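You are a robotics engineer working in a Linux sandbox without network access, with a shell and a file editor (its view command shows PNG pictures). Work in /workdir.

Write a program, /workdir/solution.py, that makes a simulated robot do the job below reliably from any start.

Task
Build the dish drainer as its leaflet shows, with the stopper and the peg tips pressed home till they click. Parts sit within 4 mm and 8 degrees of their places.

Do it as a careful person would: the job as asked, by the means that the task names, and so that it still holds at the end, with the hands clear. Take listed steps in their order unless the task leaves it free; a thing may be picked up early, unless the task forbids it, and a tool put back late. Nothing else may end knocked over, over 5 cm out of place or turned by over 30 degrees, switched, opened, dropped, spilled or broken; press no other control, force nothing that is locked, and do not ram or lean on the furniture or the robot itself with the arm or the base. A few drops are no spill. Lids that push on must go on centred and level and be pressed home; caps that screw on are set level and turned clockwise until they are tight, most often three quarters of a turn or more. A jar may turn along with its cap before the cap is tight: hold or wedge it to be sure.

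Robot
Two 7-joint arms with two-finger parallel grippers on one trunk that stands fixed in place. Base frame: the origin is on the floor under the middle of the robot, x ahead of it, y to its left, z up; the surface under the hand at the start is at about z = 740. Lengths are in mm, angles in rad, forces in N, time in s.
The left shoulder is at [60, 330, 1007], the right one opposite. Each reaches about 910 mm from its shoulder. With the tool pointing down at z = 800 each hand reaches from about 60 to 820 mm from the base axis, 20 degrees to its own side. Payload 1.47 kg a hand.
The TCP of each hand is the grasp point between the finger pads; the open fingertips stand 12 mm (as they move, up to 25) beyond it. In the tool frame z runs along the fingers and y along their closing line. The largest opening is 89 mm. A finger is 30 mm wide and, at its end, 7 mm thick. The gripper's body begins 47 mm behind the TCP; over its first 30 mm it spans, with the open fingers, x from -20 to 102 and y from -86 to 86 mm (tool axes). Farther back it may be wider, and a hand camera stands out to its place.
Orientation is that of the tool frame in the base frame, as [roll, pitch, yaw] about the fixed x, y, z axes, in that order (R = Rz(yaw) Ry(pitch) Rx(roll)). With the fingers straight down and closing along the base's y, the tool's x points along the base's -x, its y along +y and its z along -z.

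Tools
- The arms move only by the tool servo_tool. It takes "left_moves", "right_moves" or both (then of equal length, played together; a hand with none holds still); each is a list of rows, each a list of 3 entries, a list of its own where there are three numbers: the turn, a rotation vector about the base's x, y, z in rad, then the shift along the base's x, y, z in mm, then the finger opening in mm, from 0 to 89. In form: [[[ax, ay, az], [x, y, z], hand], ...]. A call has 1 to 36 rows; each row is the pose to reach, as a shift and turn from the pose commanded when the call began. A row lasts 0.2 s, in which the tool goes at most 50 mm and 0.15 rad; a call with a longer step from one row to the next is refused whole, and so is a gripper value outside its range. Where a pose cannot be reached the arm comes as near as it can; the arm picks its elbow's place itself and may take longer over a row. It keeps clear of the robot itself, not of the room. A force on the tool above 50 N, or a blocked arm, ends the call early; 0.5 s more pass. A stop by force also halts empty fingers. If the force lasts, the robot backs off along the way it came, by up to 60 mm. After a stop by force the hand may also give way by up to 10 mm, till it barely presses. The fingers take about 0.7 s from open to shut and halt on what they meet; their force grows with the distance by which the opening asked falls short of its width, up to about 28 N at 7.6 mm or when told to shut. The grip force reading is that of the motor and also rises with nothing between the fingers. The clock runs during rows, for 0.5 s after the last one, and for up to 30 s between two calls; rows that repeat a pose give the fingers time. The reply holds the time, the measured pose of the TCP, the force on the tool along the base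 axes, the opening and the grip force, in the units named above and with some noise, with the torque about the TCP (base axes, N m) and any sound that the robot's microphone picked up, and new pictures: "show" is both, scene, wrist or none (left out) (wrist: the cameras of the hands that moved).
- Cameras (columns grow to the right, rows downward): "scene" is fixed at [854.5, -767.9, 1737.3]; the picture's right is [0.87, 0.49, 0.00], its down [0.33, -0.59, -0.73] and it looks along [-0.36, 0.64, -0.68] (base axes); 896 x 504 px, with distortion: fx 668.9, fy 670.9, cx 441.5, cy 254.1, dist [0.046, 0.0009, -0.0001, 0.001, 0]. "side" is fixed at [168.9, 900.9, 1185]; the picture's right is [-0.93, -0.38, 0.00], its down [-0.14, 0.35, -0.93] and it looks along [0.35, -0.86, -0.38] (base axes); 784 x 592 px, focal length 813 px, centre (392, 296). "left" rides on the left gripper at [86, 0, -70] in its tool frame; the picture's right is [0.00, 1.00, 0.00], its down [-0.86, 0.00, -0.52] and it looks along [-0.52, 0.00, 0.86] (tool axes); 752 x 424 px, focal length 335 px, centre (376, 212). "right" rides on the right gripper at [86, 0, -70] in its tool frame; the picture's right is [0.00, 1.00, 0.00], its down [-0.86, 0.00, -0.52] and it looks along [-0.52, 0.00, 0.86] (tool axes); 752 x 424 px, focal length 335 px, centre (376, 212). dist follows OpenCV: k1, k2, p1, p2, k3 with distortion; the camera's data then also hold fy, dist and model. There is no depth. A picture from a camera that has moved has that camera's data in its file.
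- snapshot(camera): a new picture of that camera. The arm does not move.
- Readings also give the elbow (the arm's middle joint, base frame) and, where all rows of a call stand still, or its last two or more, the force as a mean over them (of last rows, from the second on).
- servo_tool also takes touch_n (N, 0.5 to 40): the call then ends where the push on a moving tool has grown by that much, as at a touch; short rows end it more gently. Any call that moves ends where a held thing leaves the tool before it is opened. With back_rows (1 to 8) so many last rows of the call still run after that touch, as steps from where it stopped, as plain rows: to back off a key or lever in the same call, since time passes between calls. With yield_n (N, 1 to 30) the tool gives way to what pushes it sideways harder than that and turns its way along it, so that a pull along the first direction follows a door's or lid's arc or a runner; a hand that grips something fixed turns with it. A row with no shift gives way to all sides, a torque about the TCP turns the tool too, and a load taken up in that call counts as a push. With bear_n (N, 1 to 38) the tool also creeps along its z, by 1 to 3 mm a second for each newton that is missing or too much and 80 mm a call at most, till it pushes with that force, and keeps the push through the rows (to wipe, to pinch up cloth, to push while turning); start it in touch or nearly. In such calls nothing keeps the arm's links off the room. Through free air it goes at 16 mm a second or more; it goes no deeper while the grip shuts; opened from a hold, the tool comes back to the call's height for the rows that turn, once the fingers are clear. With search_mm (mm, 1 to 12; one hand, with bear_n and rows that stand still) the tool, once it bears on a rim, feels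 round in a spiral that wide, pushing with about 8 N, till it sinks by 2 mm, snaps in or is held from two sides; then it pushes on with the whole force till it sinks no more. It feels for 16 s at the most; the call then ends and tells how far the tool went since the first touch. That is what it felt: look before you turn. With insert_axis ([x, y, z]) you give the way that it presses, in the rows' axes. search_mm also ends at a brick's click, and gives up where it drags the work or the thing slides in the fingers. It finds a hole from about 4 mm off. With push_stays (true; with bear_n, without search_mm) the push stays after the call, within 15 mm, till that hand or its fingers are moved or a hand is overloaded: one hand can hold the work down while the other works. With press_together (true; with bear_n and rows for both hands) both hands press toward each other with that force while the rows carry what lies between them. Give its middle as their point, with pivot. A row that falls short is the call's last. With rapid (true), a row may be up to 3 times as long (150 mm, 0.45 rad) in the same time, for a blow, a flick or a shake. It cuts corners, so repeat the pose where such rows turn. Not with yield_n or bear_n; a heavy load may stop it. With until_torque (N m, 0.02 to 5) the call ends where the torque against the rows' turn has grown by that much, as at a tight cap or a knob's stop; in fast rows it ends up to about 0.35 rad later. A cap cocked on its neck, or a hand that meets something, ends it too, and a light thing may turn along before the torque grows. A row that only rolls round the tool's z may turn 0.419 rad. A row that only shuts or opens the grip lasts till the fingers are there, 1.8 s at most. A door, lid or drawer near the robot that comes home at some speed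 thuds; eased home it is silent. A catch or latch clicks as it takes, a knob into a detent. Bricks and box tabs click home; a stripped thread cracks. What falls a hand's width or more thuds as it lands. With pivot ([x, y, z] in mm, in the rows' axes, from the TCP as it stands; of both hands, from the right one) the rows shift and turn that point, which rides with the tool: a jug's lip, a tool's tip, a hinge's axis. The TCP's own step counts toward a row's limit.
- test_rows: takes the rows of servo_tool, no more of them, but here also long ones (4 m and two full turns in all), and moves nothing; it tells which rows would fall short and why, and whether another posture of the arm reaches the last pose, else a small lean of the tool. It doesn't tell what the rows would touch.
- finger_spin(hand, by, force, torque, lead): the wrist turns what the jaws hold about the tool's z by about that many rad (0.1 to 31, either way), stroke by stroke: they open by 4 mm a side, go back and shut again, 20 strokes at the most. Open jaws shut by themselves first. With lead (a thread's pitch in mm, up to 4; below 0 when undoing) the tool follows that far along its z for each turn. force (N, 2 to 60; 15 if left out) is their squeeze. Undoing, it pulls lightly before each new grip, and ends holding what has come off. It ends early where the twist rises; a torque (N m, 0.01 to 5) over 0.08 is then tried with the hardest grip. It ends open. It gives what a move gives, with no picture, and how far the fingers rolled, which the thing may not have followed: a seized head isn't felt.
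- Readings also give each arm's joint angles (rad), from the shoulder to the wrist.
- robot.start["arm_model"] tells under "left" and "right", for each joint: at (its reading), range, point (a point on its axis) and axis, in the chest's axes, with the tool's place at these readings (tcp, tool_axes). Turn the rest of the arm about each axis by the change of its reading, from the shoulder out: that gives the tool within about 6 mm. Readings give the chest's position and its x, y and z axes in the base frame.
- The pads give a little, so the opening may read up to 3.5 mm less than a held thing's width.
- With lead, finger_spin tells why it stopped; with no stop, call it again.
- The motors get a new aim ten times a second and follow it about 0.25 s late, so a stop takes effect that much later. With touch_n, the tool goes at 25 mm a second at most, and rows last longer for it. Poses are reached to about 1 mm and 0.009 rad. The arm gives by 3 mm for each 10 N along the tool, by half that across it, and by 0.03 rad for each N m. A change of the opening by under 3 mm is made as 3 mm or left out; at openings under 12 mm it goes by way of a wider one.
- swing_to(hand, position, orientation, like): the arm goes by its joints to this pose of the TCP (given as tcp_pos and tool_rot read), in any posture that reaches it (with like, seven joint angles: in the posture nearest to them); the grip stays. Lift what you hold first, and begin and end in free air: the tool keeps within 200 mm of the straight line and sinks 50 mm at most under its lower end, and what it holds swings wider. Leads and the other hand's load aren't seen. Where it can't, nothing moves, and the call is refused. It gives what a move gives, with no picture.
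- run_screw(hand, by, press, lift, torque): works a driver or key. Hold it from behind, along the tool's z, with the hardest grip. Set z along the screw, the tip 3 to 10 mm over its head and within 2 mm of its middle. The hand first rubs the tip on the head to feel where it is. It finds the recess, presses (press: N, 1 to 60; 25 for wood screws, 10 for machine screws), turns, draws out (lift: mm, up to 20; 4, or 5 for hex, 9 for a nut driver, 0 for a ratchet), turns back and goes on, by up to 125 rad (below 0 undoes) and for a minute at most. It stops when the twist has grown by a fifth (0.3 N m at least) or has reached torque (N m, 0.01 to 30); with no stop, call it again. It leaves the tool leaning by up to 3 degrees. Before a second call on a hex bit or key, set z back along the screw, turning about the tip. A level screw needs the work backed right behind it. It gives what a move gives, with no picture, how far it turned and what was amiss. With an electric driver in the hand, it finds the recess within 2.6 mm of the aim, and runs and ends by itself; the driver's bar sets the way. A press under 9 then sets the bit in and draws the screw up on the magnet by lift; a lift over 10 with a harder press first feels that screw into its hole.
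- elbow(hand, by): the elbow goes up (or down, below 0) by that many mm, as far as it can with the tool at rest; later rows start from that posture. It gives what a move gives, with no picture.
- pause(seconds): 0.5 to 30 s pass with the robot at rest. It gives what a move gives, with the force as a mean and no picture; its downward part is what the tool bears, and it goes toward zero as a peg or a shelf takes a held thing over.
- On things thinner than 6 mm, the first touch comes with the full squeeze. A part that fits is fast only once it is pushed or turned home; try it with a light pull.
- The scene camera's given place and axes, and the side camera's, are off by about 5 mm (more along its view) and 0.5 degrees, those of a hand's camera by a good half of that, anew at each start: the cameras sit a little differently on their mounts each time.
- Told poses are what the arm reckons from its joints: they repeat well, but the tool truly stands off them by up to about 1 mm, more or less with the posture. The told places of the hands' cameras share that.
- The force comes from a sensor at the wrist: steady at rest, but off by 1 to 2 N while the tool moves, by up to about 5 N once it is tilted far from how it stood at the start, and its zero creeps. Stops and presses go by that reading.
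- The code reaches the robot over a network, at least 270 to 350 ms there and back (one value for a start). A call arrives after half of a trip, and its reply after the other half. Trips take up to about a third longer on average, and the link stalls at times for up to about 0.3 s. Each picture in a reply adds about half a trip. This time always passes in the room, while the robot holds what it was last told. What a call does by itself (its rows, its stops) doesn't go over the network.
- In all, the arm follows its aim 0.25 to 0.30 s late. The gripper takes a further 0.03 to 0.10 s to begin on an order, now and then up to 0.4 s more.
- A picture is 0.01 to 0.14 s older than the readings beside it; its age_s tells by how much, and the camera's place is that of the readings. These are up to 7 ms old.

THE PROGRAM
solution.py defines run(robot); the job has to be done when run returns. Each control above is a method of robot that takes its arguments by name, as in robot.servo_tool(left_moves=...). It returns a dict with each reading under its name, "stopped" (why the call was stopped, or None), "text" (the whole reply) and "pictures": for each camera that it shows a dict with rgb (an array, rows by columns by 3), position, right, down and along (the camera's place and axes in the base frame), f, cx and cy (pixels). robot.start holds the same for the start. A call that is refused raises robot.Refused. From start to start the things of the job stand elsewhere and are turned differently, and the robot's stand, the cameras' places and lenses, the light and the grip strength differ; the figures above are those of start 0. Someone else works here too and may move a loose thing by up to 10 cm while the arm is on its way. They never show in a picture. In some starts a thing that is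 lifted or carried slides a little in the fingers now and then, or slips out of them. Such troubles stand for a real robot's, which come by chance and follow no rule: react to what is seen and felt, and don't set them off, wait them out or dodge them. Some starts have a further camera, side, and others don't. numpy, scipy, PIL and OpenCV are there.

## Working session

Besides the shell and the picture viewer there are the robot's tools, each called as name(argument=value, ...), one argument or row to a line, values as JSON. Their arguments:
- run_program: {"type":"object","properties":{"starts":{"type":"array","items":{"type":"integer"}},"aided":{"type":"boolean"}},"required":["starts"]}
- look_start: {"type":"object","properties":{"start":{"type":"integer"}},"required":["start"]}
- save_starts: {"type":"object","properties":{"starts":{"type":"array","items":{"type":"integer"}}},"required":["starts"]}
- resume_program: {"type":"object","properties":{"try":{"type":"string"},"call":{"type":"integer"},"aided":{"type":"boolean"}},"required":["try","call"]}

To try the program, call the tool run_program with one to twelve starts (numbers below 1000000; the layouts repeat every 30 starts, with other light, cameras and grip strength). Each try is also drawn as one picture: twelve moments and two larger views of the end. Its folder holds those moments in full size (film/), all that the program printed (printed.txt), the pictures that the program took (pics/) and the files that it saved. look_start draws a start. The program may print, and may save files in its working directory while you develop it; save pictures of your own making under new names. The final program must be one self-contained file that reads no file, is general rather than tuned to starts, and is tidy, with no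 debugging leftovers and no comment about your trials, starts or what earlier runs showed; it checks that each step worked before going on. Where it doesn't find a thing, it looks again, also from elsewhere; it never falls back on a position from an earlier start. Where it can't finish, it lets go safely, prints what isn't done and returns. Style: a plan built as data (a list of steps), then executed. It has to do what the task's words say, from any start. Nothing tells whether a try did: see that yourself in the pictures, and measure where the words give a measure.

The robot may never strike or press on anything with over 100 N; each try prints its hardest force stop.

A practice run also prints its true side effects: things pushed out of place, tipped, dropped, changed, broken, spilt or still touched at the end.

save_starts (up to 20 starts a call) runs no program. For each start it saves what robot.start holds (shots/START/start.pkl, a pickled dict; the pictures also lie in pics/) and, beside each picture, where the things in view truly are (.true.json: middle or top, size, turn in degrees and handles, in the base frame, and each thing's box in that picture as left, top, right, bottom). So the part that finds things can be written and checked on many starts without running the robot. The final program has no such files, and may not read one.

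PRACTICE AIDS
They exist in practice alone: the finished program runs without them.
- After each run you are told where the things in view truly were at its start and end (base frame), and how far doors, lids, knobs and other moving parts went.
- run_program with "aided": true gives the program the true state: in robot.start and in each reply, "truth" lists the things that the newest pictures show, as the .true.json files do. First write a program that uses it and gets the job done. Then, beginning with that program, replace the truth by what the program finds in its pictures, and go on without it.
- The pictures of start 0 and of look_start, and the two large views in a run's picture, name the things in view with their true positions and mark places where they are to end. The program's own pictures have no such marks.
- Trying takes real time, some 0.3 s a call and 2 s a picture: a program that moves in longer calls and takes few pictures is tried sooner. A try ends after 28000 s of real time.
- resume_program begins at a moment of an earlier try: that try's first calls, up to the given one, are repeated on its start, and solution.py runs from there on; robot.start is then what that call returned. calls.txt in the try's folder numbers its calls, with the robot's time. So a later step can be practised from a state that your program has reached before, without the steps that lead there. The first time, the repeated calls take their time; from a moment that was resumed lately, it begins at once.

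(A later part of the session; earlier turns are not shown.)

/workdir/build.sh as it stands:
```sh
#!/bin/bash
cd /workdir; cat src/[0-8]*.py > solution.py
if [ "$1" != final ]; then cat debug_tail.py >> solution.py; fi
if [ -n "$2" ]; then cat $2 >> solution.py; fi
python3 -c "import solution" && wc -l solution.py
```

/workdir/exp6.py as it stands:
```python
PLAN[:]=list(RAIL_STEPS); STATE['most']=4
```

```bash
cd /workdir && cat src/50_plan.py src/60_room.py src/65_choice.py
```

```text
# ---------------------------------------------------------------- the plan

@dataclass(eq=False)
class Step:
    """Put a part at its place on the tray. It meets its seat entry above that; on lists the steps it rests on."""
    words: str
    kind: Kind
    place: np.ndarray
    entry: float
    on: tuple = ()
    press: float = 12.0
    clicks: bool = False


STOPPER_STEP = Step("stopper in the drain", STOPPER, upright(*DRAIN, 5.5), 4.7, press=30, clicks=True)
RAIL_STEPS = tuple(Step(f"rail {k + 1} on its pins", RAIL, upright(RAIL_X, y, FLOOR), 14) for k, y in enumerate((RAIL_Y, -RAIL_Y)))
HOOP_STEPS = tuple(Step(f"hoop {k + 1} in the rails", HOOP, upright(RAIL_X + x, 0, FLOOR, math.pi / 2), 20, RAIL_STEPS)
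                   for k, x in enumerate(HOLES))
HOLDER_STEP = Step("cutlery holder in its seat", HOLDER, upright(*SEAT, FLOOR, math.pi / 2), 9.5)
DIVIDER_STEPS = tuple(Step(f"divider {k + 1} in the holder", DIVIDER, HOLDER_STEP.place @ upright(x, 0, 4.3, math.pi / 2), 96, (HOLDER_STEP,))
                      for k, x in enumerate((18, -18)))
PEG_STEPS = tuple(Step(f"peg {k + 1} in its socket", PEG, upright(*p, FLOOR), 23) for k, p in enumerate(SOCKETS))
TIP_STEPS = tuple(Step(f"tip {k + 1} on its peg", TIP, peg.place @ shift(z=102), 13, (peg,), press=30, clicks=True)
                  for k, peg in enumerate(PEG_STEPS))

PLAN = [STOPPER_STEP, *RAIL_STEPS, *HOOP_STEPS, HOLDER_STEP, *DIVIDER_STEPS, *PEG_STEPS, *TIP_STEPS]


# ---------------------------------------------------------------- what stands where, and the ways between

WORK_AREA = (170, -540), (970, 570)
STOCK = [(RAIL, 2), (HOLDER, 1), (HOOP_RACK, 1), (PEG_BLOCK, 1), (STOPPER, 1), (TIP, 3)]


def doubt(across, height=0.3, lean=0.0, yaw=0.0):
    """The doubt about a standing thing's pose, from mm and degrees."""
    return np.array([across, across, height, lean * DEG, lean * DEG, yaw * DEG])


def level(T):
    """The pose stood upright."""
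    return upright(*T[:3, 3], yaw_of(T))


class Room:
    """The things that are known, the hands' poses that went badly, and the berths: where loose parts stood on the table."""

    def __init__(self):
        self.things, self.shunned, self.berths = [], [], []

    def boxes(self, *without):
        return [box for thing in self.things if thing not in without for box in thing.boxes()]

    def cloud(self, *without):
        return np.vstack([apply(thing.T, thing.kind.skin) for thing in self.things if thing not in without])

    def all(self, kind):
        return [thing for thing in self.things if thing.kind is kind]

    def is_vacant(self, kind, T, *without, give=1.5):
        points = apply(T, kind.skin[::1 + len(kind.skin) // 400])
        return kind.bottom(T) > TABLE_Z - 1 - give and all(box.distance(points).min() > -give for box in self.boxes(*without))

    def refresh(self, thing, views, sigma, frame=None):
        """Measure a thing anew about where it was, and give the fit."""
        sigma = sigma * (1, 1, 1, 1, 1, bool(thing.kind.folds) or frame is not None)
        found = fit(thing.kind, thing.T, views, sigma, frame, self.boxes(thing))
        if found.proves(thing.kind):
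            thing.T = found.T
        return found

    def carried_by(self, host):
        return [thing for thing in self.things if thing.host is host]

    def sightings(self, kind, survey, yaws, without, leniency):
        """Yields the poses at which the survey shows a thing of this kind that is not known yet, the clearest first."""
        sigma, hiding = doubt(3, yaw=2 if kind.folds else 0), self.boxes(*without)
        likely = (T for _, T in islice(survey.search(kind, yaws=yaws), 80) if self.is_vacant(kind, T, *without))
        for _ in range(4):
            fits = [fit(kind, T, survey.views, sigma, hiding=hiding) for T in islice(likely, 6)]
            for found in sorted(fits, key=Fit.merit, reverse=True):
                if found.proves(kind, leniency) and self.is_vacant(kind, found.T, *without):
                    yield found.T

    def locate(self, thing, survey, yaws=None, leniency=1.0):
        """Find a thing in a survey; a rack counts only if its parts are seen in it. Tells whether it was found."""
        kind, parts = thing.kind, self.carried_by(thing)

        def fullness(T):
            hiding = [box.moved(T) for box in kind.solids]
            return np.mean([fit(part.kind, T @ part.local, survey.views, doubt(1, lean=1), hiding=hiding).support for part in parts])

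        for T in self.sightings(kind, survey, yaws, [thing] + parts, leniency):
            if kind in RACKED and parts:
                score, T = max(((fullness(T @ half), T @ half) for half in kind.turns()), key=lambda pair: pair[0])
                if score < 0.3:
                    continue
            thing.T = T
            return True
        return False

    def settle(self, thing, views, guesses, spread):
        """The best fit of a part that may lie any way, from guesses that are off by about spread."""
        kind, hiding = thing.kind, self.boxes(thing)
        sigma = np.r_[np.ones(3), np.full(3, 2 / kind.size) * (1, 1, bool(kind.folds))]
        for share, keep in ((1, 6), (0.6, 3), (0.25, 1)):
            fits = [fit(kind, T, views, share * spread * sigma, T @ kind.middle, hiding) for T in guesses]
            fits = sorted((f for f in fits if self.is_vacant(kind, f.T, thing, *self.all(LEAFLET), give=1 + spread)),
                          key=Fit.gain, reverse=True)[:keep]
            guesses = [f.T for f in fits]
        return fits[0] if fits else Fit(thing.T)

    def hunches(self, kind, views, middle):
        """Yields lists of poses at which the views may show a fallen part, the lowest attitudes first."""
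        if kind is HOOP:
            yield Survey(views, middle[:2] - 330, middle[:2] + 330).wires(hoop_wire(17, 6), self.boxes())
        rests = kind.rests()
        searches = [(views, rests[:3] + [pose()])]
        searches += [([view], [raised(rest, lift) for rest in rests]) for lift in (0, 30) for view in views[:2] if kind is not HOOP]
        for group, poses in searches:
            survey = Survey(group, middle[:2] - 250, middle[:2] + 250)
            hints = [hint for T in poses for hint in islice(survey.search(kind, T), 3) if self.is_vacant(kind, hint[1], give=7)]
            yield [T for _, T in sorted(hints, key=lambda hint: -hint[0])[:16]]

    def discover(self, thing, views, middle):
        """The best fit that the views give of a part that may lie anywhere about a point."""
        best = self.settle(thing, views, [thing.T], 5)
        for guesses in self.hunches(thing.kind, views, middle):
            if best.merit() > 0.6:
                break
            best = max(best, self.settle(thing, views, guesses, 5), key=Fit.gain)
            print("   tier", len(guesses), xyy(best.T @ thing.kind.middle), round(best.support, 2), best.count)
        return best

    def revise(self, views, middle):
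        """Bring what stands around a point up to date."""
        survey = Survey(views, middle[:2] - 330, middle[:2] + 330)
        for thing in self.things:
            if not thing.host and thing.stands() and norm(thing.T[:3, 3] - middle) < 250:
                if self.refresh(thing, views, doubt(1.5, yaw=0.7)).disproves(thing.kind):
                    self.locate(thing, survey, yaw_of(thing.T) + np.arange(-35, 35) * DEG if thing.kind.folds == 1 else None)

    def spot(self, kind, survey, yaws=None, leniency=1.0):
        """Add one more thing of a kind, if the survey shows it."""
        thing = Thing(kind, pose())
        family = [thing] + [Thing(k, local, thing) for k, local in RACKED.get(kind, ())]
        self.things += family
        if self.locate(thing, survey, yaws, leniency):
            self.berths += [thing.T[:3, 3]] if kind.grasps else []
            return thing
        del self.things[-len(family):]
        return None

    def strain(self, hand, tool, lift):
        """What it costs the arm to be at this pose and to rise from it."""
        (far, near), (far_up, near_up) = hand.reach(tool), hand.reach(raised(tool, lift))
        ease, spin = min(far, near, far_up, near_up), abs(hand.spin(tool))
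        if ease < -3 or min(far, near) < 0 or spin > 130 * DEG:
            return math.inf
        shunned = sum(5 for other, T in self.shunned if other is hand and norm(untwist(inverse(T) @ tool) / (40, 40, 40, .5, .5, .5)) < 1)
        across = max(0, -hand.side * tool[1, 3] - 60) / 100
        return (spin / 1.3) ** 2 + max(0, 40 - ease) / 15 + max(0, -hand.reach(raised(tool, lift + 90))[0]) / 30 + across + shunned

    def route(self, hand, start, target, opening, load=None, held=None):
        """Waypoints from start to target, up, across and down, as low as is safe. load is held at that pose in the tool."""
        cloud = np.vstack([self.cloud(load)] + [box.skin(25) for box in hand.other.boxes()])
        boxes = [box.moved(held) for box in load.kind.solids] if load else []

        def free(start, way, least):
            return all(min(hand.reach(T)) >= -3 and hand.clearance(T, opening, cloud, boxes) >= least
                       for leg in hand.poses(way, 20 if least >= 10 else 7, start) for T in leg)

        def climb(T, height):
            least = min(10, hand.clearance(T, opening, cloud, boxes) - 1.5)
            for aside in [np.zeros(3), *circle(40, 0, n=8), *circle(90, 0, n=8)]:
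                low = shift(*aside) @ T
                way = [low, hand.within_reach(raised(low, height - T[2, 3]))]
                if free(T, way, least) and hand.clearance(way[1], opening, cloud, boxes) >= 20:
                    return way
            return None

        base = max(max(T[2, 3], T[2, 3] + TABLE_Z + 60 - lowest(boxes + finger_boxes(opening), T)) for T in (start, target))
        for height in base + np.arange(0, 260, 25):
            up, down = climb(start, height), climb(target, height)
            for pull in (0, 80, 160, -80) if up and down else ():
                middle = hand.poses([down[1]], 5, up[1])[0]
                across = [shift(x=-pull) @ middle[len(middle) // 2], down[1]] if pull else [down[1]]
                if free(up[1], across, 20):
                    way = [start] + up + across + [down[0], target]
                    return [b for a, b in zip(way, way[1:]) if not np.allclose(a, b, atol=1e-3)]
        raise Trouble(f"there is no free way for the {hand.name} hand")


# ---------------------------------------------------------------- which hand takes a part, and how

@dataclass
class Handling:
    """How a hand takes a part: pick and place are its like poses at either end.

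    place is None if the part is to be passed on; meeting is the other hand's pose if it comes from there.
    A part that lies badly is only set down again, at the pose rest, or only pushed along by the shift way.
    """
    cost: float
    hand: Hand
    grasp: Grasp
    pick: np.ndarray
    place: np.ndarray = None
    meeting: np.ndarray = None
    rest: np.ndarray = None
    way: np.ndarray = None


def by_cost(option):
    return option.cost


class Planner:
    """Chooses the grasps that bring a part to its goal."""
    LIMIT = 40.0

    def __init__(self, room, hands, thing, goal, entry):
        self.room, self.hands, self.thing, self.kind = room, hands, thing, thing.kind
        self.goal, self.entry, self.cloud = level(goal), entry, room.cloud(thing)

    def best_turn(self, hand, grasp, T, turns, lift, limit):
        """The cheapest of a part's like poses for this grasp, and its cost."""
        best = limit, None
        jaws = Box.between((-PAD_HALF, -grasp.opening / 2, -20), (PAD_HALF, grasp.opening / 2, fingertip(grasp.width) - 3))
        options = [(self.room.strain(hand, T @ half @ grasp.tool, lift), half) for half in turns]
        for cost, half in sorted(options, key=lambda option: option[0]):
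            if cost >= best[0]:
                break
            tools = [raised(T @ half @ grasp.tool, up) for up in (0, lift / 2, lift)]
            tools += [] if grasp.usual else [T @ half @ grasp.backed(by) for by in (20, 40, 60)]
            gap = min(hand.clearance(tool, grasp.opening, self.cloud, () if grasp.usual else [jaws]) for tool in tools)
            cost += 12 / min(gap, 12) - 1 if gap > 1 else 12 - gap
            if gap > (-2.5 if grasp.usual else 0.3) and cost < best[0]:
                best = cost, half
        return best

    def placing(self, hand, grasp, limit):
        """The cost of putting the part down with this grasp, and its turn there."""
        more = 0
        if not grasp.usual:
            tilt = tilt_of(grasp.tool)
            more = 2 * slant(tilt) + 10 * abs(grasp.tool[2, 1])
            if not -46 < tilt < 76:
                return limit, None
        lift = max(self.entry + 25, self.kind.lift(grasp))
        cost, place = self.best_turn(hand, grasp, self.goal, self.kind.turns(), lift, limit - more)
        return more + cost, place

    def first(self):
        """The best way to take the part from where it is."""
        usual = self.thing.stands() and self.usual_pick()
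        options = [usual] if usual else [self.odd_pick(), self.standing_up(), self.pushing()]
        return min(filter(None, options), key=by_cost, default=None)

    def usual_pick(self):
        best, limit = None, self.LIMIT
        for grasp, hand in product(sorted(self.kind.grasps, key=by_cost), self.hands):
            cost, pick = self.best_turn(hand, grasp, level(self.thing.T), self.kind.turns(), self.kind.lift(grasp), limit - grasp.cost)
            more, place = (0, None) if pick is None else self.placing(hand, grasp, limit - grasp.cost - cost)
            if place is not None:
                limit = grasp.cost + cost + more
                best = Handling(limit, hand, grasp, pick, place)
        return best

    @cached_property
    def odd_picks(self):
        picks = []
        for grasp, hand in product(self.kind.odd_grasps(self.thing.T), self.hands):
            cost, pick = self.best_turn(hand, grasp, self.thing.T, [pose()], self.kind.lift(grasp), self.LIMIT)
            if pick is not None:
                picks.append(Handling(grasp.cost + cost, hand, grasp, pick))
        return sorted(picks, key=by_cost)

    def odd_pick(self):
        best, limit, passings = None, 2 * self.LIMIT, 0
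        for option in self.odd_picks:
            more, place = self.placing(option.hand, option.grasp, limit - option.cost)
            if place is not None:
                limit = option.cost + more
                best = replace(option, cost=limit, place=place)
            if not self.kind.small and option.cost + 3 < limit and passings < 20:
                passings += 1
                for onward in self.passes(option.hand, option.grasp, limit - option.cost)[:1]:
                    limit = option.cost + onward.cost
                    best = replace(option, cost=limit)
        return best

    def standing_up(self):
        """The best way to set a small part down on a free berth, as upright as the wrist allows."""
        kind, options = self.kind, []
        for option, tilt in product(self.odd_picks if kind.small else [], range(-45, 61, 15)):
            tool, grasp = turn(y=-tilt * DEG) @ FINGERS_DOWN, option.grasp
            T = tool @ inverse(grasp.tool)
            floor = min(kind.bottom(T), lowest(finger_boxes(grasp.width), tool), lowest(body_boxes(grasp.opening), tool) - 6)
            cost = option.cost + 10 + slant(tilt) / 3 + lean_of(T) / DEG / 5 + (kind.bottom(T) - floor) / 2
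            options.append(replace(option, cost=cost, rest=shift(*-T[:2, 3], -floor) @ T))
        for option in sorted(options, key=by_cost):
            rests = [upright(*berth, option.hand.facing(berth) + spin * DEG) @ option.rest
                     for berth in self.room.berths for spin in (0, 45, -45)]
            rests = [rest for rest in rests if np.linalg.norm(self.cloud - rest[:3, 3], axis=1).min() > 35]
            cost, rest = self.best_turn(option.hand, option.grasp, pose(), rests, 40, 8)
            if rest is not None:
                return replace(option, cost=option.cost + cost, rest=rest)
        return None

    def slides(self):
        """For each way in which the part is free to slide: what that gains in room for the fingers, its heading and how far."""
        T, kind, middle = self.thing.T, self.kind, self.thing.middle()
        own, berths = apply(T, kind.skin[::1 + len(kind.skin) // 200]), np.array(self.room.berths)
        boxes = [Box(box.T, np.maximum(box.half, 3)) for box in self.room.boxes(self.thing)
                 if box.distance(own).min() < 130 and box.skin(999)[:, 2].max() > kind.bottom(T) + 3]
        fingers = [apply(T @ grasp.tool, oblong(PAD_HALF, grasp.opening / 2 + 5, fingertip(grasp.width) - 3))
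                   for grasp in kind.odd_grasps(T, tilts=[0], depths=[0], spares=[13])] or [own]

        def gaps(points):
            return np.min([np.full(points.shape[:-1], 20.0)] + [box.distance(points) for box in boxes], axis=0)

        def room(way):
            return gaps(fingers + way).min(axis=1).max() + gaps(own + way).mean() / 4

        axis, clear, found = max(T[:3, :3].T, key=lambda axis: norm(axis[:2])), own[gaps(own) > -0.5], []
        for heading in math.atan2(axis[1], axis[0]) + np.arange(16) * math.pi / 8:
            ahead, options = turn(z=heading)[:3, 0], []
            for far in range(5, 101, 5):
                if (gaps(clear + far * ahead) < -1.5).any() or middle[0] + far * ahead[0] < min(middle[0] - 5, berths[:, 0].min()):
                    break
                inward = far * ahead @ unit(berths.mean(axis=0) - middle)
                options.append((room(far * ahead) - room(0 * ahead) + inward / 80 - far / 40, heading, far))
            found += sorted(options[2:])[-1:]
        return sorted(found, reverse=True)

    def pushing(self):
        """The best way to push a part that lies too close to other things into the open, with the fingers nearly shut."""
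        thing, kind, opening = self.thing, self.kind, 6
        own = apply(thing.T, kind.skin)
        heights = np.arange(kind.bottom(thing.T) + 0.5, own[:, 2].max() - 2, 4)
        for gain, heading, far in [] if thing.host or (thing.stands() and kind.height > 30) else self.slides():
            frame = upright(*thing.middle()[:2], 0, heading)
            behind = min(x for x, y, _ in apply(inverse(frame), own) if abs(y) < 16) - 19
            way, options = (far + 4) * frame[:3, 0], []
            for height, quarter, hand in product(heights, range(4), self.hands):
                tool = frame @ upright(behind, 0, height + fingertip(opening), quarter * math.pi / 2) @ FINGERS_DOWN
                cost = max(self.room.strain(hand, shift(*share * way) @ tool, 40) for share in (0, 1)) + (height - heights[0]) / 4
                options.append(Handling(cost, hand, Grasp(inverse(thing.T) @ tool, opening, opening, 0, usual=False), pose(), way=way))
            for option in sorted((option for option in options if option.cost < self.LIMIT), key=by_cost):
                tool, hand = thing.T @ option.grasp.tool, option.hand
                tools = (raised(shift(*share * way) @ tool, up) for share, up in product(np.linspace(0, 1, 5), (0, 40)))
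                if hand.clearance(tool, opening, own) > 1 and all(hand.clearance(T, opening, self.cloud) > 0.3 for T in tools):
                    return replace(option, cost=option.cost + (60 if gain < 4 else 45 if kind.small else 20) + 10 * thing.pushes)
        return None

    @cached_property
    def takings(self):
        """The grasps with which a hand may take the part over: to put it down, or to pass it back."""
        kind, options = self.kind, []
        likes = kind.turns()[::1 if kind.folds else 3]
        likes += [like @ kind.flip for like in likes if kind.reversible]
        for hand, grasp in product(self.hands, kind.grasps):
            cost, place = self.placing(hand, grasp, self.LIMIT)
            options += [Handling(grasp.cost + cost, hand, grasp, like, place) for like in likes if place is not None]
        for hand, side in product(self.hands, (1, -1)):
            lying = shift(z=2 * TABLE_Z) @ turn(x=side * math.pi / 2)
            options += [Handling(grasp.cost + 8, hand, grasp, pose()) for grasp in kind.odd_grasps(lying, (0, 30, -30), [6], [13])]
        return sorted(options, key=by_cost)

    def passes(self, giver, hold, limit, last=False):
        """Ways for the other hand to take over from this grasp, the cheapest first."""
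        found = []
        body = np.vstack([box.skin(12) for box in finger_boxes(hold.opening) + body_boxes(hold.opening)])
        for option in self.takings:
            if option.hand is giver or option.cost >= limit or (last and option.place is None):
                continue
            boxes = finger_boxes(option.grasp.opening) + body_boxes(option.grasp.opening)
            points = apply(inverse(option.pick @ option.grasp.tool) @ hold.tool, body)
            gap = min(box.distance(points).min() for box in boxes)
            if gap < 10:
                continue
            cost, meeting = self.meeting(giver, hold.tool, option.pick @ option.grasp.tool)
            cost += option.cost + 60 / min(gap, 40)
            if option.place is None and cost < limit:
                cost += min([back.cost for back in self.passes(option.hand, option.grasp, limit - cost, last=True)], default=math.inf)
            if cost < limit:
                found.append(replace(option, cost=cost, meeting=meeting))
                limit = min(limit, cost + 2)
        return sorted(found, key=by_cost)

    def lowered(self, handling, held):
        """The giver's pose for a meeting, as near over the table as there is room for."""
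        taker, grasp = handling.hand, handling.grasp
        for drop in (150, 120, 90, 60, 30):
            giving = raised(handling.meeting, -drop)
            tools = [(taker.other, giving)] + [(taker, giving @ held @ handling.pick @ grasp.backed(by)) for by in (0, 60)]
            load = [box.moved(held) for box in self.kind.solids]
            if (lowest(load, giving) > TABLE_Z + 50 and taker.other.clearance(giving, 0, self.cloud, load) > 25
                    and all(self.room.strain(hand, tool, 0) < 6 and hand.clearance(tool, 60, self.cloud) > 25
                            and lowest(body_boxes(60), tool) > TABLE_Z + 60 for hand, tool in tools)):
                return giving
        return handling.meeting

    def meeting(self, giver, giving, taking):
        """The easiest pose before the chest for a hand that gives a part, and its cost; the grasps are in the part's frame."""
        angle, normal = math.acos(np.clip(giving[:3, 2] @ taking[:3, 2], -1, 1)), np.cross(giving[:3, 2], taking[:3, 2])
        normal = unit(normal + 1e-4 * giving[:3, 1])
        between = pose((giving[:3, 3] + taking[:3, 3]) / 2, np.c_[normal, np.cross(giving[:3, 2], normal), giving[:3, 2]])
        facing = turn(z=(1 - giver.side) * math.pi / 2) @ FINGERS_DOWN
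        best = math.inf, None
        for yaw, forward, share in product((0, -30, 30), (0, 25, 50), (1 / 2, 1 / 3, 2 / 3)):
            part = (upright(giver.shoulder[0] + 380, 0, giver.shoulder[2], yaw * DEG) @ turn(y=-forward * DEG)
                    @ facing @ turn(x=-share * angle) @ inverse(between))
            tools = (giver, part @ giving), (giver.other, part @ taking)
            cost = sum(self.room.strain(hand, tool, 0) + 3 * tool[2, 1] ** 4 + max(0, -tool[2, 0]) for hand, tool in tools)
            if cost < best[0]:
                best = cost, part @ giving
        return best
```

```bash
cd /workdir && sed -n 1,290p src/70_job.py
```

```text
# ---------------------------------------------------------------- the job

LOOKOUTS = [np.array([x, y, TABLE_Z]) for x in (420, 740) for y in (0, -320, 320)]


class Job:
    def __init__(self, robot):
        self.robot = robot
        self.hands = left, right = Hand(robot, "left", 1), Hand(robot, "right", -1)
        left.other, right.other = right, left
        self.room, self.tray, self.placed = Room(), None, {}

    def load(self, hand):
        return next(iter(self.room.carried_by(hand)), None)

    def way(self, hand, target):
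        if not self.tray:
            return [target]
        load = self.load(hand)
        return self.room.route(hand, hand.aim, target, max(hand.opening, hand.asked), load, load and load.local)

    def park(self, hand):
        if not hand.is_at(hand.home):
            for waypoint in self.way(hand, hand.home):
                hand.move(waypoint)
            hand.unwind()

    def travel(self, hand, target):
        if not self.load(hand.other):
            self.park(hand.other)
        if hand.wound and not self.load(hand):
            self.park(hand)
        way = self.way(hand, target)
        if way and not hand.can_follow(way):
            self.park(hand)
            way = self.way(hand, target)
        for waypoint in way:
            hand.move(waypoint)

    def try_travel(self, hand, target, margin=15):
        """Go to a pose if that is in reach and clear by this margin. Tells whether the hand is there."""
        load = self.load(hand)
        cloud = self.room.cloud(load)
        if min(hand.reach(target)) < 0 or hand.clearance(target, max(hand.opening, hand.asked), cloud) < margin:
            return False
        with suppress(Trouble):
            for _ in range(2):
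                way = self.way(hand, target)
                if not way or hand.can_follow(way):
                    for waypoint in way:
                        hand.move(waypoint)
                    return True
                if hand.is_at(hand.home):
                    break
                self.park(hand)
        return False

    def look_at(self, hand, point, distance, heading=0.0, tilt=0.0):
        self.travel(hand, hand.within_reach(hand.viewpoint(point, distance, heading, tilt * DEG)))
        return hand.look()

    def review(self, point, distance):
        """Pictures of a point from up to four sides, taken from this distance where there is room for it."""
        hand, views = min(self.hands, key=lambda h: norm(h.shoulder - point)), []
        with suppress(Trouble):
            self.park(hand.other)
        hand.asked = 89.0
        for spin, tilt in ((0, 31), (60, 8), (-60, 8), (20, 55)):
            heading = hand.facing(point) + hand.side * spin * DEG
            for farther in (0, 50, 100, 160):
                tool = hand.within_reach(hand.viewpoint(point, distance + farther, heading, tilt * DEG))
                if self.try_travel(hand, tool, 25):
                    views.append(hand.look())
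                    break
        return views

    def survey(self):
        """Find the tray and everything around it."""
        room, views = self.room, []
        for hand in self.hands:
            hand.asked = 14.0
            self.park(hand)
        for heading in (0, -20, 20):
            views += [self.look_at(hand, (x, y * hand.side, TABLE_Z), distance, heading * DEG, tilt) for hand in self.hands
                      for x, y, distance, tilt in ((400, 370, 400, 31), (400, 150, 400, 31), (700, 130, 430, 51), (700, 340, 430, 51))]
            self.tray = room.spot(TRAY, Survey(views, *WORK_AREA), np.arange(-125, -55, 1.0) * DEG, leniency=1.6)
            if self.tray:
                break
        else:
            raise Trouble("the tray is nowhere to be seen")
        for hand in self.hands[::-1]:
            views += self.calibrate(hand, views)
        behind = apply(self.tray.T, (0, 200, 0))[:2]
        room.spot(LEAFLET, Survey(views, behind - (130, 230), behind + (260, 230)), yaw_of(self.tray.T) + np.arange(-30, 30, 1.0) * DEG)
        for point in [None] + LOOKOUTS:
            survey = Survey(views if point is None else self.review(point, 330), *WORK_AREA)
            for kind, wanted in STOCK:
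                for _ in range(wanted - len(room.all(kind))):
                    room.spot(kind, survey)
            if all(len(room.all(kind)) == wanted for kind, wanted in STOCK):
                return

    def calibrate(self, hand, earlier):
        middle = self.tray.T[:3, 3]
        views = [self.look_at(hand, middle, distance, hand.facing(middle) + hand.side * spin * DEG, tilt)
                 for distance, spin, tilt in ((310, -95, 0), (300, -30, 25), (310, 95, 0), (330, 20, 55))]
        self.tray.T = fit(TRAY, self.tray.T, views + [view for view in earlier if view.hand is hand], doubt(5, 1, 0.1, 1),
                          mount_sigma=(3, 3, 3, 0.006, 0.006, 0.006)).T
        return views

    def model_tray(self):
        """The holder covers the rim of its seat; from then on the parts on the tray count among its edges."""
        edges = [replace(edge, pieces=[apply(thing.local, piece) for piece in edge.pieces])
                 for thing in self.placed.values() if thing.kind in (RAIL, HOLDER, PEG) for edge in thing.kind.edges]
        self.tray.kind = replace(TRAY, edges=TRAY.edges[:-1] + edges) if HOLDER_STEP in self.placed else TRAY

    def follow_tray(self, view):
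        seen = fit(self.tray.kind, self.tray.T, [view], doubt(1, 0.2, yaw=0.2), hiding=self.room.boxes(self.tray))
        if seen.count >= 100 and seen.support >= (0.6 if self.tray.kind is TRAY else 0.5):
            self.tray.T = seen.T
        elif seen.count >= 200 and seen.support < 0.25:
            raise Trouble("the tray is not where it was")

    def check_tray(self):
        """Measure the tray anew from several sides, and give the pictures."""
        tray, views = self.tray, self.review(self.tray.T[:3, 3], 340)
        if views:
            for spread in (5, 1.5):
                found = self.room.refresh(tray, views, doubt(spread, yaw=spread / 3))
            print("  tray", xyy(tray.T), round(found.support, 2), found.count)
            if found.disproves(TRAY):
                self.room.revise(views, tray.T[:3, 3])
        return views

    def view_from_aside(self, hand, point):
        """A list with a picture of a point at a hand, taken along its closing line by the other hand; empty if none can be had."""
        other, options = hand.other, []
        for distance, side, angle, (about, tilt) in product((320, 390, 460), (1, -1), (50, 75, 120), ((0, -20), (180, 80))):
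            tool = other.viewpoint(point, distance, heading_of(hand.T) + (side * angle + about) * DEG, tilt * DEG)
            options.append((distance / 100 + abs(angle - 90) / 45 + self.room.strain(other, tool, 0), tool))
        for cost, tool in sorted(options, key=lambda option: option[0]):
            if cost < math.inf and self.try_travel(other, tool):
                view = other.look()
                seen = fit(self.tray.kind, self.tray.T, [view], doubt(1.5, 0.5, yaw=0.3), hiding=self.room.boxes(self.tray))
                if seen.proves(TRAY):
                    view.tool = self.tray.T @ inverse(seen.T) @ view.tool
                self.park(other)
                return [view]
        return []

    def goal(self, step):
        """The place of a step's part, going by the parts that it rests on."""
        nominal = self.tray.T @ step.place
        offs = [untwist(inverse(nominal) @ self.placed[under].T @ inverse(under.place) @ step.place)
                for under in step.on if under in self.placed]
        return nominal @ twist(np.mean(offs, axis=0)) if offs else nominal

    def is_home(self, step, thing):
        off = inverse(self.goal(step)) @ thing.T
        askew = abs(wrap(yaw_of(off), math.pi)) if step.kind.folds else 0
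        return norm(off[:2, 3]) < 3 and abs(off[2, 3]) < 2.5 and max(askew, lean_of(off)) < 7 * DEG

    def recognise(self, thing, views):
        """Look for a part in the free places of the racks and of the tray. Tells whether it is in one."""
        room, kind = self.room, thing.kind
        seats = [(rack, rack.T @ half @ local) for rack in room.things for k, local in RACKED.get(rack.kind, ()) if k is kind
                 for half in rack.kind.turns()]
        seats += [(self.tray, self.goal(step)) for step in PLAN if step.kind is kind and step not in self.placed]
        fits = [(fit(kind, T, views, doubt(0.7, 3, 1.5, 0.5 * bool(kind.folds)), hiding=room.boxes()), host) for host, T in seats
                if all(norm(other.T[:3, 3] - T[:3, 3]) > 10 for other in room.all(kind))]
        found, host = max(fits, key=lambda pair: pair[0].merit(), default=(Fit(thing.T), None))
        if found.is_sure():
            thing.attach(host)
            thing.T = found.T
        return found.is_sure()

    def inspect(self, kind, T):
        """Look from close by how a part lies, and give the fit."""
        room, thing = self.room, Thing(kind, T)
        room.things.append(thing)
        views = self.review(thing.middle(), max(190, 1.4 * kind.size))
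        room.things.remove(thing)
        if not views:
            return Fit(T)
        guesses = [T, T @ kind.flip]
        if kind.small:
            guesses += [upright(*thing.middle(), yaw * DEG) @ turn(y=lean * DEG) @ inverse(kind.middle)
                        for lean in (0, 45, 90, 115) for yaw in (range(0, 360, 30) if lean else [0])]
        found = room.settle(thing, views, guesses, 2.5)
        frame = shift(*apply(found.T, kind.middle[:3, 3]))
        flat = fit(kind, kind.laid_flat(found.T), views, doubt(1.5, 1.5, yaw=1.5), frame, room.boxes())
        print("   inspected", xyy(found.T @ kind.middle), round(found.support, 2), found.count, 'flat', round(flat.support,2))
        if found.count and flat.support > found.support - 0.04:
            found = flat
        NOTES.append((kind.name,found.T,[v.n for v in views],[(t.kind.name,t.T) for t in room.things]))
        return replace(found, T=found.T @ kind.flip) if kind.reversible and found.T[2, 2] < 0 else found

    def search(self, thing):
        """Look for a part around its last place, then all over the table. Tells whether it was found."""
        room, best = self.room, Fit(thing.T)
        thing.attach(None)
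        room.things = [other for other in room.things if other is not thing]
        for point in [np.r_[thing.middle()[:2], TABLE_Z]] + LOOKOUTS:
            views = self.review(point, 350)
            if not views:
                continue
            room.revise(views, point)
            views = [view.ignoring(room.things) for view in views]
            NOTES.append((thing.kind.name,thing.T,[v.n for v in views],[(t.kind.name,t.T) for t in room.things]))
            if self.recognise(thing, views):
                break
            hunch = room.discover(thing, views, point)
            if hunch.proves(thing.kind):
                best = max(best, self.inspect(thing.kind, hunch.T), key=Fit.merit)
            if best.is_sure():
                thing.T = best.T
                break
        else:
            thing.T = best.T
            if not best.proves(thing.kind, 0.85):
                print("  LOST", thing.kind.name)
                return False
        room.things.append(thing)
        print("  FOUND", thing.kind.name, xyy(thing.T @ thing.kind.middle), thing.host and thing.host.kind.name)
        for step in PLAN:
            if step.kind is thing.kind and step not in self.placed and self.is_home(step, thing):
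                thing.attach(self.tray)
                self.placed[step] = thing
        return True

    def loose(self, kind):
        """The parts still to be placed: first those fallen onto the tray, then those that stand ready, then the rest."""
        def rank(thing):
            x, y, _ = apply(inverse(self.tray.T), thing.middle())
            return 0 if abs(x) < 200 and abs(y) < 130 else 1 if thing.stands() else 2

        things = [thing for thing in self.room.all(kind) if thing not in self.placed.values()]
        return sorted(things, key=lambda thing: (rank(thing), thing.T[0, 3]))

    def choose(self, step):
        """The part to take for a step, and how; where there is no way, the part to look for."""
        things, options = self.loose(step.kind), []
        for thing in things:
            handling = Planner(self.room, self.hands, thing, self.goal(step), step.entry).first()
            if handling and handling.cost < 28:
                return thing, handling
            options += [(thing, handling)] if handling else []
        missing = things[0] if things else Thing(step.kind, self.tray.T)
        return min(options, key=lambda option: option[1].cost, default=(missing, None))

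    def handle(self, step, thing, handling):
        """One go at a part. Whatever comes of it, the hands are empty afterwards."""
        attempts = [Attempt(self, step, thing, handling)]
        try:
            if handling.way is not None:
                attempts[0].push(handling.way)
            elif handling.rest is not None:
                attempts[0].pick()
                attempts[0].berth = handling.rest
            else:
                attempts[0].pick()
                while attempts[-1].turn is None:
                    attempts.append(attempts[-1].offer(last=len(attempts) > 1))
                    attempts[-1].pick(giver=attempts[-2])
                attempts[-1].put()
                attempts[-1].let_go()
                self.placed[step] = thing
        except (Trouble, self.robot.Refused) as trouble:
            print("  TROUBLE", trouble)
        for attempt in attempts[::-1]:
            with suppress(Trouble, self.robot.Refused):
                attempt.leave()

    def carry_out(self, step):
        for _ in range(10):
            if step in self.placed or any(under not in self.placed for under in step.on):
                return
            print(step.words)
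            self.model_tray()
            thing, handling = self.choose(step)
            if handling:
                self.handle(step, thing, handling)
            else:
                print("  TROUBLE no part or no grasp")
            if step not in self.placed:
                self.check_tray()
                if not self.search(thing) and not handling:
                    return

    def audit(self):
```

```bash
cd /workdir && sed -n 291,570p src/70_job.py
```

```text
        """Look at all that has been placed once more."""
        views = self.check_tray()
        for step, thing in list(self.placed.items()):
            seen = self.room.refresh(thing, views, doubt(0.5, 0.7, 1, 0.5))
            print("  audit", step.words[:9], round(seen.support, 2), seen.count, (untwist(inverse(self.goal(step)) @ thing.T) * (1, 1, 1, 57.3, 57.3, 57.3)).round(1))
            if seen.disproves(step.kind, 1.5) or not self.is_home(step, thing):
                del self.placed[step]
                self.search(thing)


NUDGES = sorted(product(1.3 * np.arange(-3, 4), 1.3 * np.arange(-2, 3), 1.6 * np.arange(-2, 3)),
                key=lambda n: n[0] ** 2 + 1.5 * n[1] ** 2 + 0.5 * n[2] ** 2)[:15]
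SETTLING = np.array([0.8, 0.5, 0.8, 0.1 * DEG, 0.7 * DEG, 0.1 * DEG])


class Attempt:
    """One hand's go at a part: it takes it, and puts it at its place or passes it on."""

    def __init__(self, job, step, thing, handling):
        self.job, self.room, self.step, self.thing, self.kind = job, job.room, step, thing, thing.kind
        self.hand, self.grasp, self.turn = handling.hand, handling.grasp, handling.place
        self.lift, self.least_ends = self.kind.lift(self.grasp), 0.45 if self.kind.small else 0.6
        self.held = self.seen_as = inverse(self.grasp.tool)
        self.at_part, self.taken_at, self.berth = False, None, None
        thing.T = thing.T @ handling.pick
        self.upright = self.grasp.usual and handling.meeting is None
        print("  pick", self.hand.name, 'usual' if self.grasp.usual else 'PUSH %s' % handling.way.round() if handling.way is not None else 'RELAY %s' % xyy(handling.rest) if handling.rest is not None else 'ODD', xyy(self.grasp.tool), round(handling.cost, 1), round(math.degrees(heading_of(self.on_part()))), 'pass' if self.turn is None else '')

    def on_part(self, back=0.0):
        """The tool's pose for the grasp, drawn back by so much."""
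        T = self.thing.T
        if not self.upright:
            return T @ self.grasp.backed(back)
        return raised(pose((T @ self.grasp.tool)[:3, 3], (level(T) @ self.grasp.tool)[:3, :3]), back)

    def over_goal(self, height):
        """The tool's pose that holds the part so high over its place."""
        return raised(self.job.goal(self.step) @ self.turn @ inverse(self.thing.local), height)

    def height(self):
        return self.thing.T[2, 3] - self.job.goal(self.step)[2, 3]

    def holds(self):
        return max(self.grasp.width - 4.5, 1.2) < self.hand.opening < self.grasp.width + 1.5

    def check_hold(self):
        if not self.holds():
            raise Trouble(f"the {self.kind.name} has left the fingers")

    def bad_grasp(self, words):
        """The trouble to raise where another grasp should be tried."""
        self.room.shunned.append((self.hand, self.taken_at))
        return Trouble(words)

    def confirm(self):
        """Check that the part is where it was, and measure it."""
        room, thing, views = self.room, self.thing, [self.hand.look()]
        kind, host, before, frame = thing.kind, thing.host, thing.T, shift(*thing.middle())
        if host is self.hand.other:
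            gone = room.refresh(thing, views, doubt(1.2, 1.2, 0.7, 0.7), frame).disproves(kind)
        elif host:
            gone = not room.refresh(host, views, doubt(1, yaw=0.3)).proves(host.kind)
            gone &= room.refresh(thing, views, doubt(0.4, lean=0.5, yaw=0.5)).disproves(kind)
        else:
            gone = room.refresh(thing, views, doubt(2, yaw=1.5), None if thing.stands() else frame).disproves(kind)
            gone |= norm(untwist(inverse(before) @ thing.T) / doubt(3, 3, 3, 2)) > (1 if thing.stands() else 1.7)
        if gone:
            raise Trouble(f"the {kind.name} is not where it was")

    def approach(self):
        hand = self.hand
        hand.asked, self.taken_at = self.grasp.opening, self.on_part()
        try:
            self.job.travel(hand, hand.within_reach(self.on_part(max(self.lift, 60))))
        except Trouble as trouble:
            raise self.bad_grasp(str(trouble))
        self.confirm()
        hand.move(self.on_part(self.lift))
        self.at_part = True
        if not hand.feel(self.on_part(), 6) and (self.upright or norm(hand.T[:3, 3] - self.on_part()[:3, 3]) > 2):
            raise self.bad_grasp("the fingers met something")

    def push(self, way):
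        self.thing.pushes += 1
        self.approach()
        self.hand.feel(shift(*way) @ self.hand.aim, 6)
        self.thing.T = self.hand.T @ inverse(self.grasp.tool)

    def pick(self, giver=None):
        hand, thing = self.hand, self.thing
        self.approach()
        self.confirm()
        hand.grip(self.grasp.width - 12, level(thing.T) @ self.grasp.tool if self.upright else self.on_part())
        print("  gripped", hand.opening, hand.force)
        if not self.holds():
            raise self.bad_grasp(f"the fingers did not close on the {self.kind.name}")
        rise, self.berth = self.lift if thing.stands() else 5, None if giver else thing.T
        thing.host, thing.local = hand, self.held
        if giver:
            giver.release()
        elif not hand.feel(raised(hand.aim, rise), 15):
            raise self.bad_grasp(f"the {self.kind.name} does not come free")
        self.check_hold()

    def measure_odd(self):
        """Find how a part sits in an odd grasp. Tells whether that is about as believed."""
        thing, view, before = self.thing, self.hand.look(), self.thing.T
        self.check_hold()
        pinch = view.tool @ shift(z=fingertip(self.grasp.width) - 4)
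        guesses = [pinch @ turn(*axis * angle * DEG) @ inverse(pinch) @ before for axis in (AHEAD, SIDEWAYS) for angle in range(-42, 43, 6)]
        fits = [fit(self.kind, T, [view], doubt(1.5, 1.5, 2, 2), pinch, self.room.boxes(thing)) for T in guesses]
        found = max(fits, key=lambda f: f.merit() - norm(rotvec(inverse(before) @ f.T)) / 7)
        print("  odd", (untwist(inverse(pinch) @ found.T @ inverse(before) @ pinch) * (1, 1, 1, 57.3, 57.3, 57.3)).round(1), round(found.support, 2), found.count)
        if found.is_sure():
            thing.T = found.T
        return norm(rotvec(inverse(before) @ thing.T)) < 8 * DEG

    def offer(self, last):
        """Hold the part out to the other hand, and give that hand's attempt."""
        job, hand, thing = self.job, self.hand, self.thing
        job.park(hand.other)
        for _ in range(2):
            planner = Planner(self.room, job.hands, thing, job.goal(self.step), self.step.entry)
            for handling in planner.passes(hand, replace(self.grasp, tool=inverse(thing.local)), 2 * planner.LIMIT, last)[:5]:
                arrived = job.try_travel(hand, planner.lowered(handling, thing.local))
                self.check_hold()
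                if arrived and not self.measure_odd():
                    break
                if arrived and hand.other.can_follow([thing.T @ handling.pick @ handling.grasp.backed(by) for by in (60, 0)]):
                    return Attempt(job, self.step, thing, handling)
                self.room.shunned.append((hand, handling.meeting))
        raise self.bad_grasp(f"the {self.kind.name} cannot be passed on")

    def measure(self):
        """Look at the part and its place. Tells whether it still sits in the fingers as it did."""
        thing, view = self.thing, self.hand.look()
        self.check_hold()
        self.job.follow_tray(view)
        for under in self.step.on:
            self.room.refresh(self.job.placed[under], [view], doubt(0.3, 0.3, 0.3, 0.2))
        seen = fit(thing.kind, view.tool @ self.held, [view], SETTLING, view.tool, self.room.boxes(thing))
        thing.T = seen.T
        slide = norm(untwist(thing.local @ inverse(self.seen_as)) / SETTLING)
        return seen.ends >= self.least_ends and slide < (3.2 if thing.kind is HOLDER else 2.2)

    def measure_afresh(self):
        """Find how a part that has slid sits now, with the help of the other hand's camera."""
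        hand, thing, kind = self.hand, self.thing, self.kind
        hand.feel(hand.within_reach(raised(hand.aim, max(0, self.step.entry + 45 - self.height()))), 15)
        aside = [] if kind.small else self.job.view_from_aside(hand, apply(thing.T, (0, 0, 0.3 * kind.height)))
        own = hand.look()
        self.check_hold()
        frame, hiding = upright(*own.tool[:3, 3], heading_of(own.tool)), self.room.boxes(thing)
        gripped = inverse(frame) @ own.tool @ inverse(self.grasp.tool)
        sigma = SETTLING * ((0.6, 1, 2, 1, 1, 1) if kind.small else (1.5, 1, 2, 2, 2, 2))
        sigma += 0 if self.grasp.usual else doubt(0.7, 0, 1, 1)
        fits = [fit(kind, frame @ shift(z=-down) @ turn(y=swing * DEG) @ gripped, [own] + aside, sigma, frame, hiding)
                for down in range(-3, 25, 3) for swing in ([0] if kind.small else range(-18, 19, 3))]
        best = max(fits, key=lambda f: f.support + f.ends / 2 - norm(untwist(inverse(frame) @ f.T @ inverse(gripped)) / SETTLING) / 400)
        if not best.proves(kind):
            raise Trouble(f"it is not clear how the {kind.name} sits in the fingers")
        thing.T = best.T
        print("  afresh", len(aside), (untwist(thing.local @ self.grasp.tool) * (1, 1, 1, 57.3, 57.3, 57.3)).round(1), round(best.support, 2), round(best.ends, 2))
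        alone = fit(kind, thing.T, [own], SETTLING, own.tool, hiding)
        self.held, self.seen_as, self.least_ends = thing.local, inverse(own.tool) @ alone.T, min(self.least_ends, 0.6 * alone.ends)

    def line_up(self):
        """Bring the part close over its place. Tells whether it sits in the fingers as believed."""
        entry, heading = self.step.entry, heading_of(self.over_goal(0))
        back = 15 if self.kind.small else 0
        self.job.travel(self.hand, shift(-back * math.cos(heading), -back * math.sin(heading)) @ self.over_goal(entry + 25))
        return self.measure() and self.hand.feel(self.over_goal(entry + 3), 3) | (self.height() < entry + 5) and self.measure()

    def enter(self, nudges):
        """Lower the part gently, at one nudge after the other. Tells whether it went in."""
        hand, step = self.hand, self.step
        length = step.kind.skin[:, :2].max()
        for ahead, aside, swing in nudges if step.kind.folds else nudges[:1]:
            near = upright(*self.job.goal(step)[:3, 3], heading_of(hand.T)) @ shift(x=length)
            nudge = near @ upright(ahead, aside, 0, swing / (2 * length)) @ inverse(near)
            hand.move(nudge @ self.over_goal(max(self.height(), step.entry + 2.5)))
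            free = hand.feel(nudge @ self.over_goal(step.entry - 5), 3, step=1)
            print("  probe", free, round(self.height() - step.entry, 1), hand.force, (inverse(self.job.goal(self.step)) @ self.thing.T)[:2, 3].round(1))
            if not step.kind.folds and len(nudges) > 1 and self.height() > step.entry - 2:
                hand.press(step.press, search_mm=5)
                print("  searched", round(self.height() - step.entry, 1), hand.force, (inverse(self.job.goal(self.step)) @ self.thing.T)[:2, 3].round(1))
            self.check_hold()
            if self.height() < step.entry - 2:
                return True
            if self.height() > step.entry + 3:
                return False
            hand.move(raised(hand.aim, 3))
        return False

    def seat(self):
        """Push the part home. Tells whether it got there."""
        hand, step = self.hand, self.step
        if "snap" not in hand.heard and hand.feel(raised(hand.aim, -self.height() - 12), 8, step=3):
            return step.clicks and "snap" in hand.heard
        print("  touch at", round(self.height(), 1), hand.force, (inverse(self.job.goal(step)) @ self.thing.T)[:2, 3].round(1))
        for force in (step.press, 1.25 * step.press):
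            if "snap" in hand.heard if step.clicks else abs(self.height()) < 2.5:
                return True
            hand.press(force)
            print("  pressed to", round(self.height(), 1), hand.force, hand.heard)
            if step.clicks and abs(self.height()) > 6:
                break
        return "snap" in hand.heard if step.clicks else self.height() < 0.3 * step.entry

    def put(self):
        self.hand.heard = ""
        for go in range(4):
            if go:
                self.measure_afresh()
            if self.line_up() and self.enter(NUDGES if go else NUDGES[:1]) and self.seat():
                return
        raise Trouble(f"the {self.kind.name} does not go home")

    def release(self):
        """Open the fingers and draw them clear of the part."""
        hand = self.hand
        hand.grip(self.grasp.opening)
        if self.thing.host is hand:
            self.thing.attach(None)
        back = raised(hand.aim, self.lift) if self.upright else hand.aim @ inverse(self.grasp.tool) @ self.grasp.backed(self.lift + 15)
        self.at_part = False
        hand.move(back if min(hand.reach(back)) > -3 else hand.within_reach(back))

    def let_go(self):
        """Leave the part at its place, and check that it stays there."""
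        job, step, thing = self.job, self.step, self.thing
        self.release()
        thing.attach(job.tray)
        thing.T = job.goal(step)
        seen = self.room.refresh(thing, [self.hand.look()], doubt(0.7, 1.5, 1, 1))
        off = untwist(inverse(job.tray.T @ step.place) @ thing.T)
        print("  rests", off[:3].round(1), np.degrees(off[3:]).round(1), round(seen.support, 2))
        if step.clicks:
            thing.T = job.goal(step)
        elif seen.disproves(self.kind) or not job.is_home(step, thing):
            raise Trouble(f"the {self.kind.name} is not seen at its place")

    def leave(self):
        """Let go safely. A part that is still held is set down, on its berth if possible."""
        hand, thing = self.hand, self.thing
        if thing.host is hand:
            hand.grip(hand.asked)
            if self.holds():
                hand.feel(hand.within_reach(raised(hand.aim, max(0, self.step.entry + 25 - self.height()))), 15)
                if self.berth is not None:
                    self.job.try_travel(hand, raised(self.berth @ inverse(thing.local), self.lift), 0)
                hand.feel(raised(hand.aim, TABLE_Z - 2 - lowest(self.kind.solids, thing.T)), 4)
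        if self.at_part:
            self.release()


def run(robot):
    job = Job(robot)
    try:
        job.survey()
        for _ in range(2):
            for step in PLAN:
                job.carry_out(step)
            job.audit()
            if len(job.placed) == len(PLAN):
                break
    except (Trouble, robot.Refused) as trouble:
        print(f"Stopped: {trouble}.")
    for hand in job.hands:
        with suppress(Trouble, robot.Refused):
            job.park(hand)
    undone = [step.words for step in PLAN if step not in job.placed]
    print(f"Not done: {'; '.join(undone)}." if undone else "The dish drainer is built.")
```

```bash
cd /workdir && ./build.sh dbg exp6.py && sed -n 160,168p runs/025_start17/calls.txt | cut -c1-160; cat ev.sh lf.sh
```

```text
2142 solution.py
160 392.3 s servo_tool
161 394.0 s servo_tool
162 395.7 s servo_tool
163 397.4 s servo_tool
164 399.3 s servo_tool
165 400.9 s servo_tool
166 401.3 s test_rows
167 403.3 s servo_tool
168 408.0 s servo_tool
#!/bin/bash
# events of tries, terse
for d in /workdir/runs/$1; do echo "== ${d##*/}"; grep -v '^ *File\|^ *~\|^ *\^\|^    [a-z]\| fit \|probe\|touch at\|gripped\|found \|mount\|pressed\|tier\|rests\|audit\|usual\|heard: snap\|^$' $d/out.txt | sed 's/  */ /g; s/ \(on\|in\) \(its\|the\) .*//; s/would fall short: row [0-9, ]*(row [0-9]*://; s/(1 is at the shoulder); short.*//; s/TROUBLE dropped//' | cut -c1-${2:-100} | tr '\n' '|' | cut -c1-${3:-3500}; echo; done
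#!/bin/bash
# lf.sh run 'from' lines : log with the single fits only
f=$(ls -d /workdir/runs/$1 | tail -1)/out.txt
grep -v '^ *File\|^ *~\|^    [a-z]' $f | grep -v 'fit .* \(measure_afresh\|measure_odd\|settle\|sightings\|recognise\|fullness\|<\)' | grep -A$3 -m1 "$2" | sed 's/  */ /g; s/<.*//; s/ e [01]\.[0-9]*//' | cut -c1-${4:-125}
```

resume_program(
  try="025_start17",
  call=165,
)

```text
start 17: the program ran to its end; ended at 2150 s after 712 calls; force stops 0; side effects: dry rail1 is still touched; picture: runs/029_start17/film.png
truly, at the start (base frame, mm): bamboo rail middle [350.0, 217.0, 750.0], turned -76.0 degrees; bamboo rail middle [400.0, -33.0, 750.0], turned -81.0 degrees; plate hoop middle [429.0, 353.0, 794.0], turned -2.0 degrees; plate hoop middle [465.0, 352.0, 794.0], turned -2.0 degrees; plate hoop middle [501.0, 351.0, 794.0], turned -2.0 degrees; plate hoop middle [537.0, 350.0, 794.0], turned -2.0 degrees; plate hoop middle [573.0, 349.0, 794.0], turned -2.0 degrees; plate hoop middle [609.0, 348.0, 794.0], turned -2.0 degrees; glass peg middle [555.0, -303.0, 801.0], turned 93.0 degrees; glass peg middle [510.0, -306.0, 801.0], turned 93.0 degrees; glass peg middle [465.0, -308.0, 801.0], turned 93.0 degrees; cream cutlery holder middle [761.0, -225.0, 790.0], turned 3.0 degrees; divider middle [599.0, -301.0, 800.0], turned -87.0 degrees; divider middle [643.0, -299.0, 800.0], turned -87.0 degrees; peg tip middle [334.0, 35.0, 750.0], turned -6.0 degrees; peg tip middle [405.0, -188.0, 750.0], turned -163.0 degrees
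truly, at the end (base frame, mm): bamboo rail middle [602.0, 133.0, 755.0], turned -90.0 degrees; bamboo rail middle [603.0, 133.0, 775.0], turned 90.0 degrees; plate hoop middle [429.0, 353.0, 794.0], turned -2.0 degrees; plate hoop middle [465.0, 352.0, 794.0], turned -2.0 degrees; plate hoop middle [501.0, 351.0, 794.0], turned -2.0 degrees; plate hoop middle [537.0, 350.0, 794.0], turned -2.0 degrees; plate hoop middle [573.0, 349.0, 794.0], turned -2.0 degrees; plate hoop middle [609.0, 348.0, 794.0], turned -2.0 degrees; glass peg middle [555.0, -303.0, 801.0], turned 93.0 degrees; glass peg middle [510.0, -306.0, 801.0], turned 93.0 degrees; glass peg middle [465.0, -308.0, 801.0], turned 93.0 degrees; cream cutlery holder middle [761.0, -225.0, 790.0], turned 3.0 degrees; divider middle [599.0, -301.0, 800.0], turned -87.0 degrees; divider middle [643.0, -299.0, 800.0], turned -87.0 degrees; peg tip middle [334.0, 35.0, 750.0], turned -6.0 degrees; peg tip middle [405.0, -188.0, 750.0], turned -163.0 degrees
RuntimeError('too many troubles') cpu 419.2 calls 709 undone ['rail 1 on', 'rail 2 on'] 5 troubles
```

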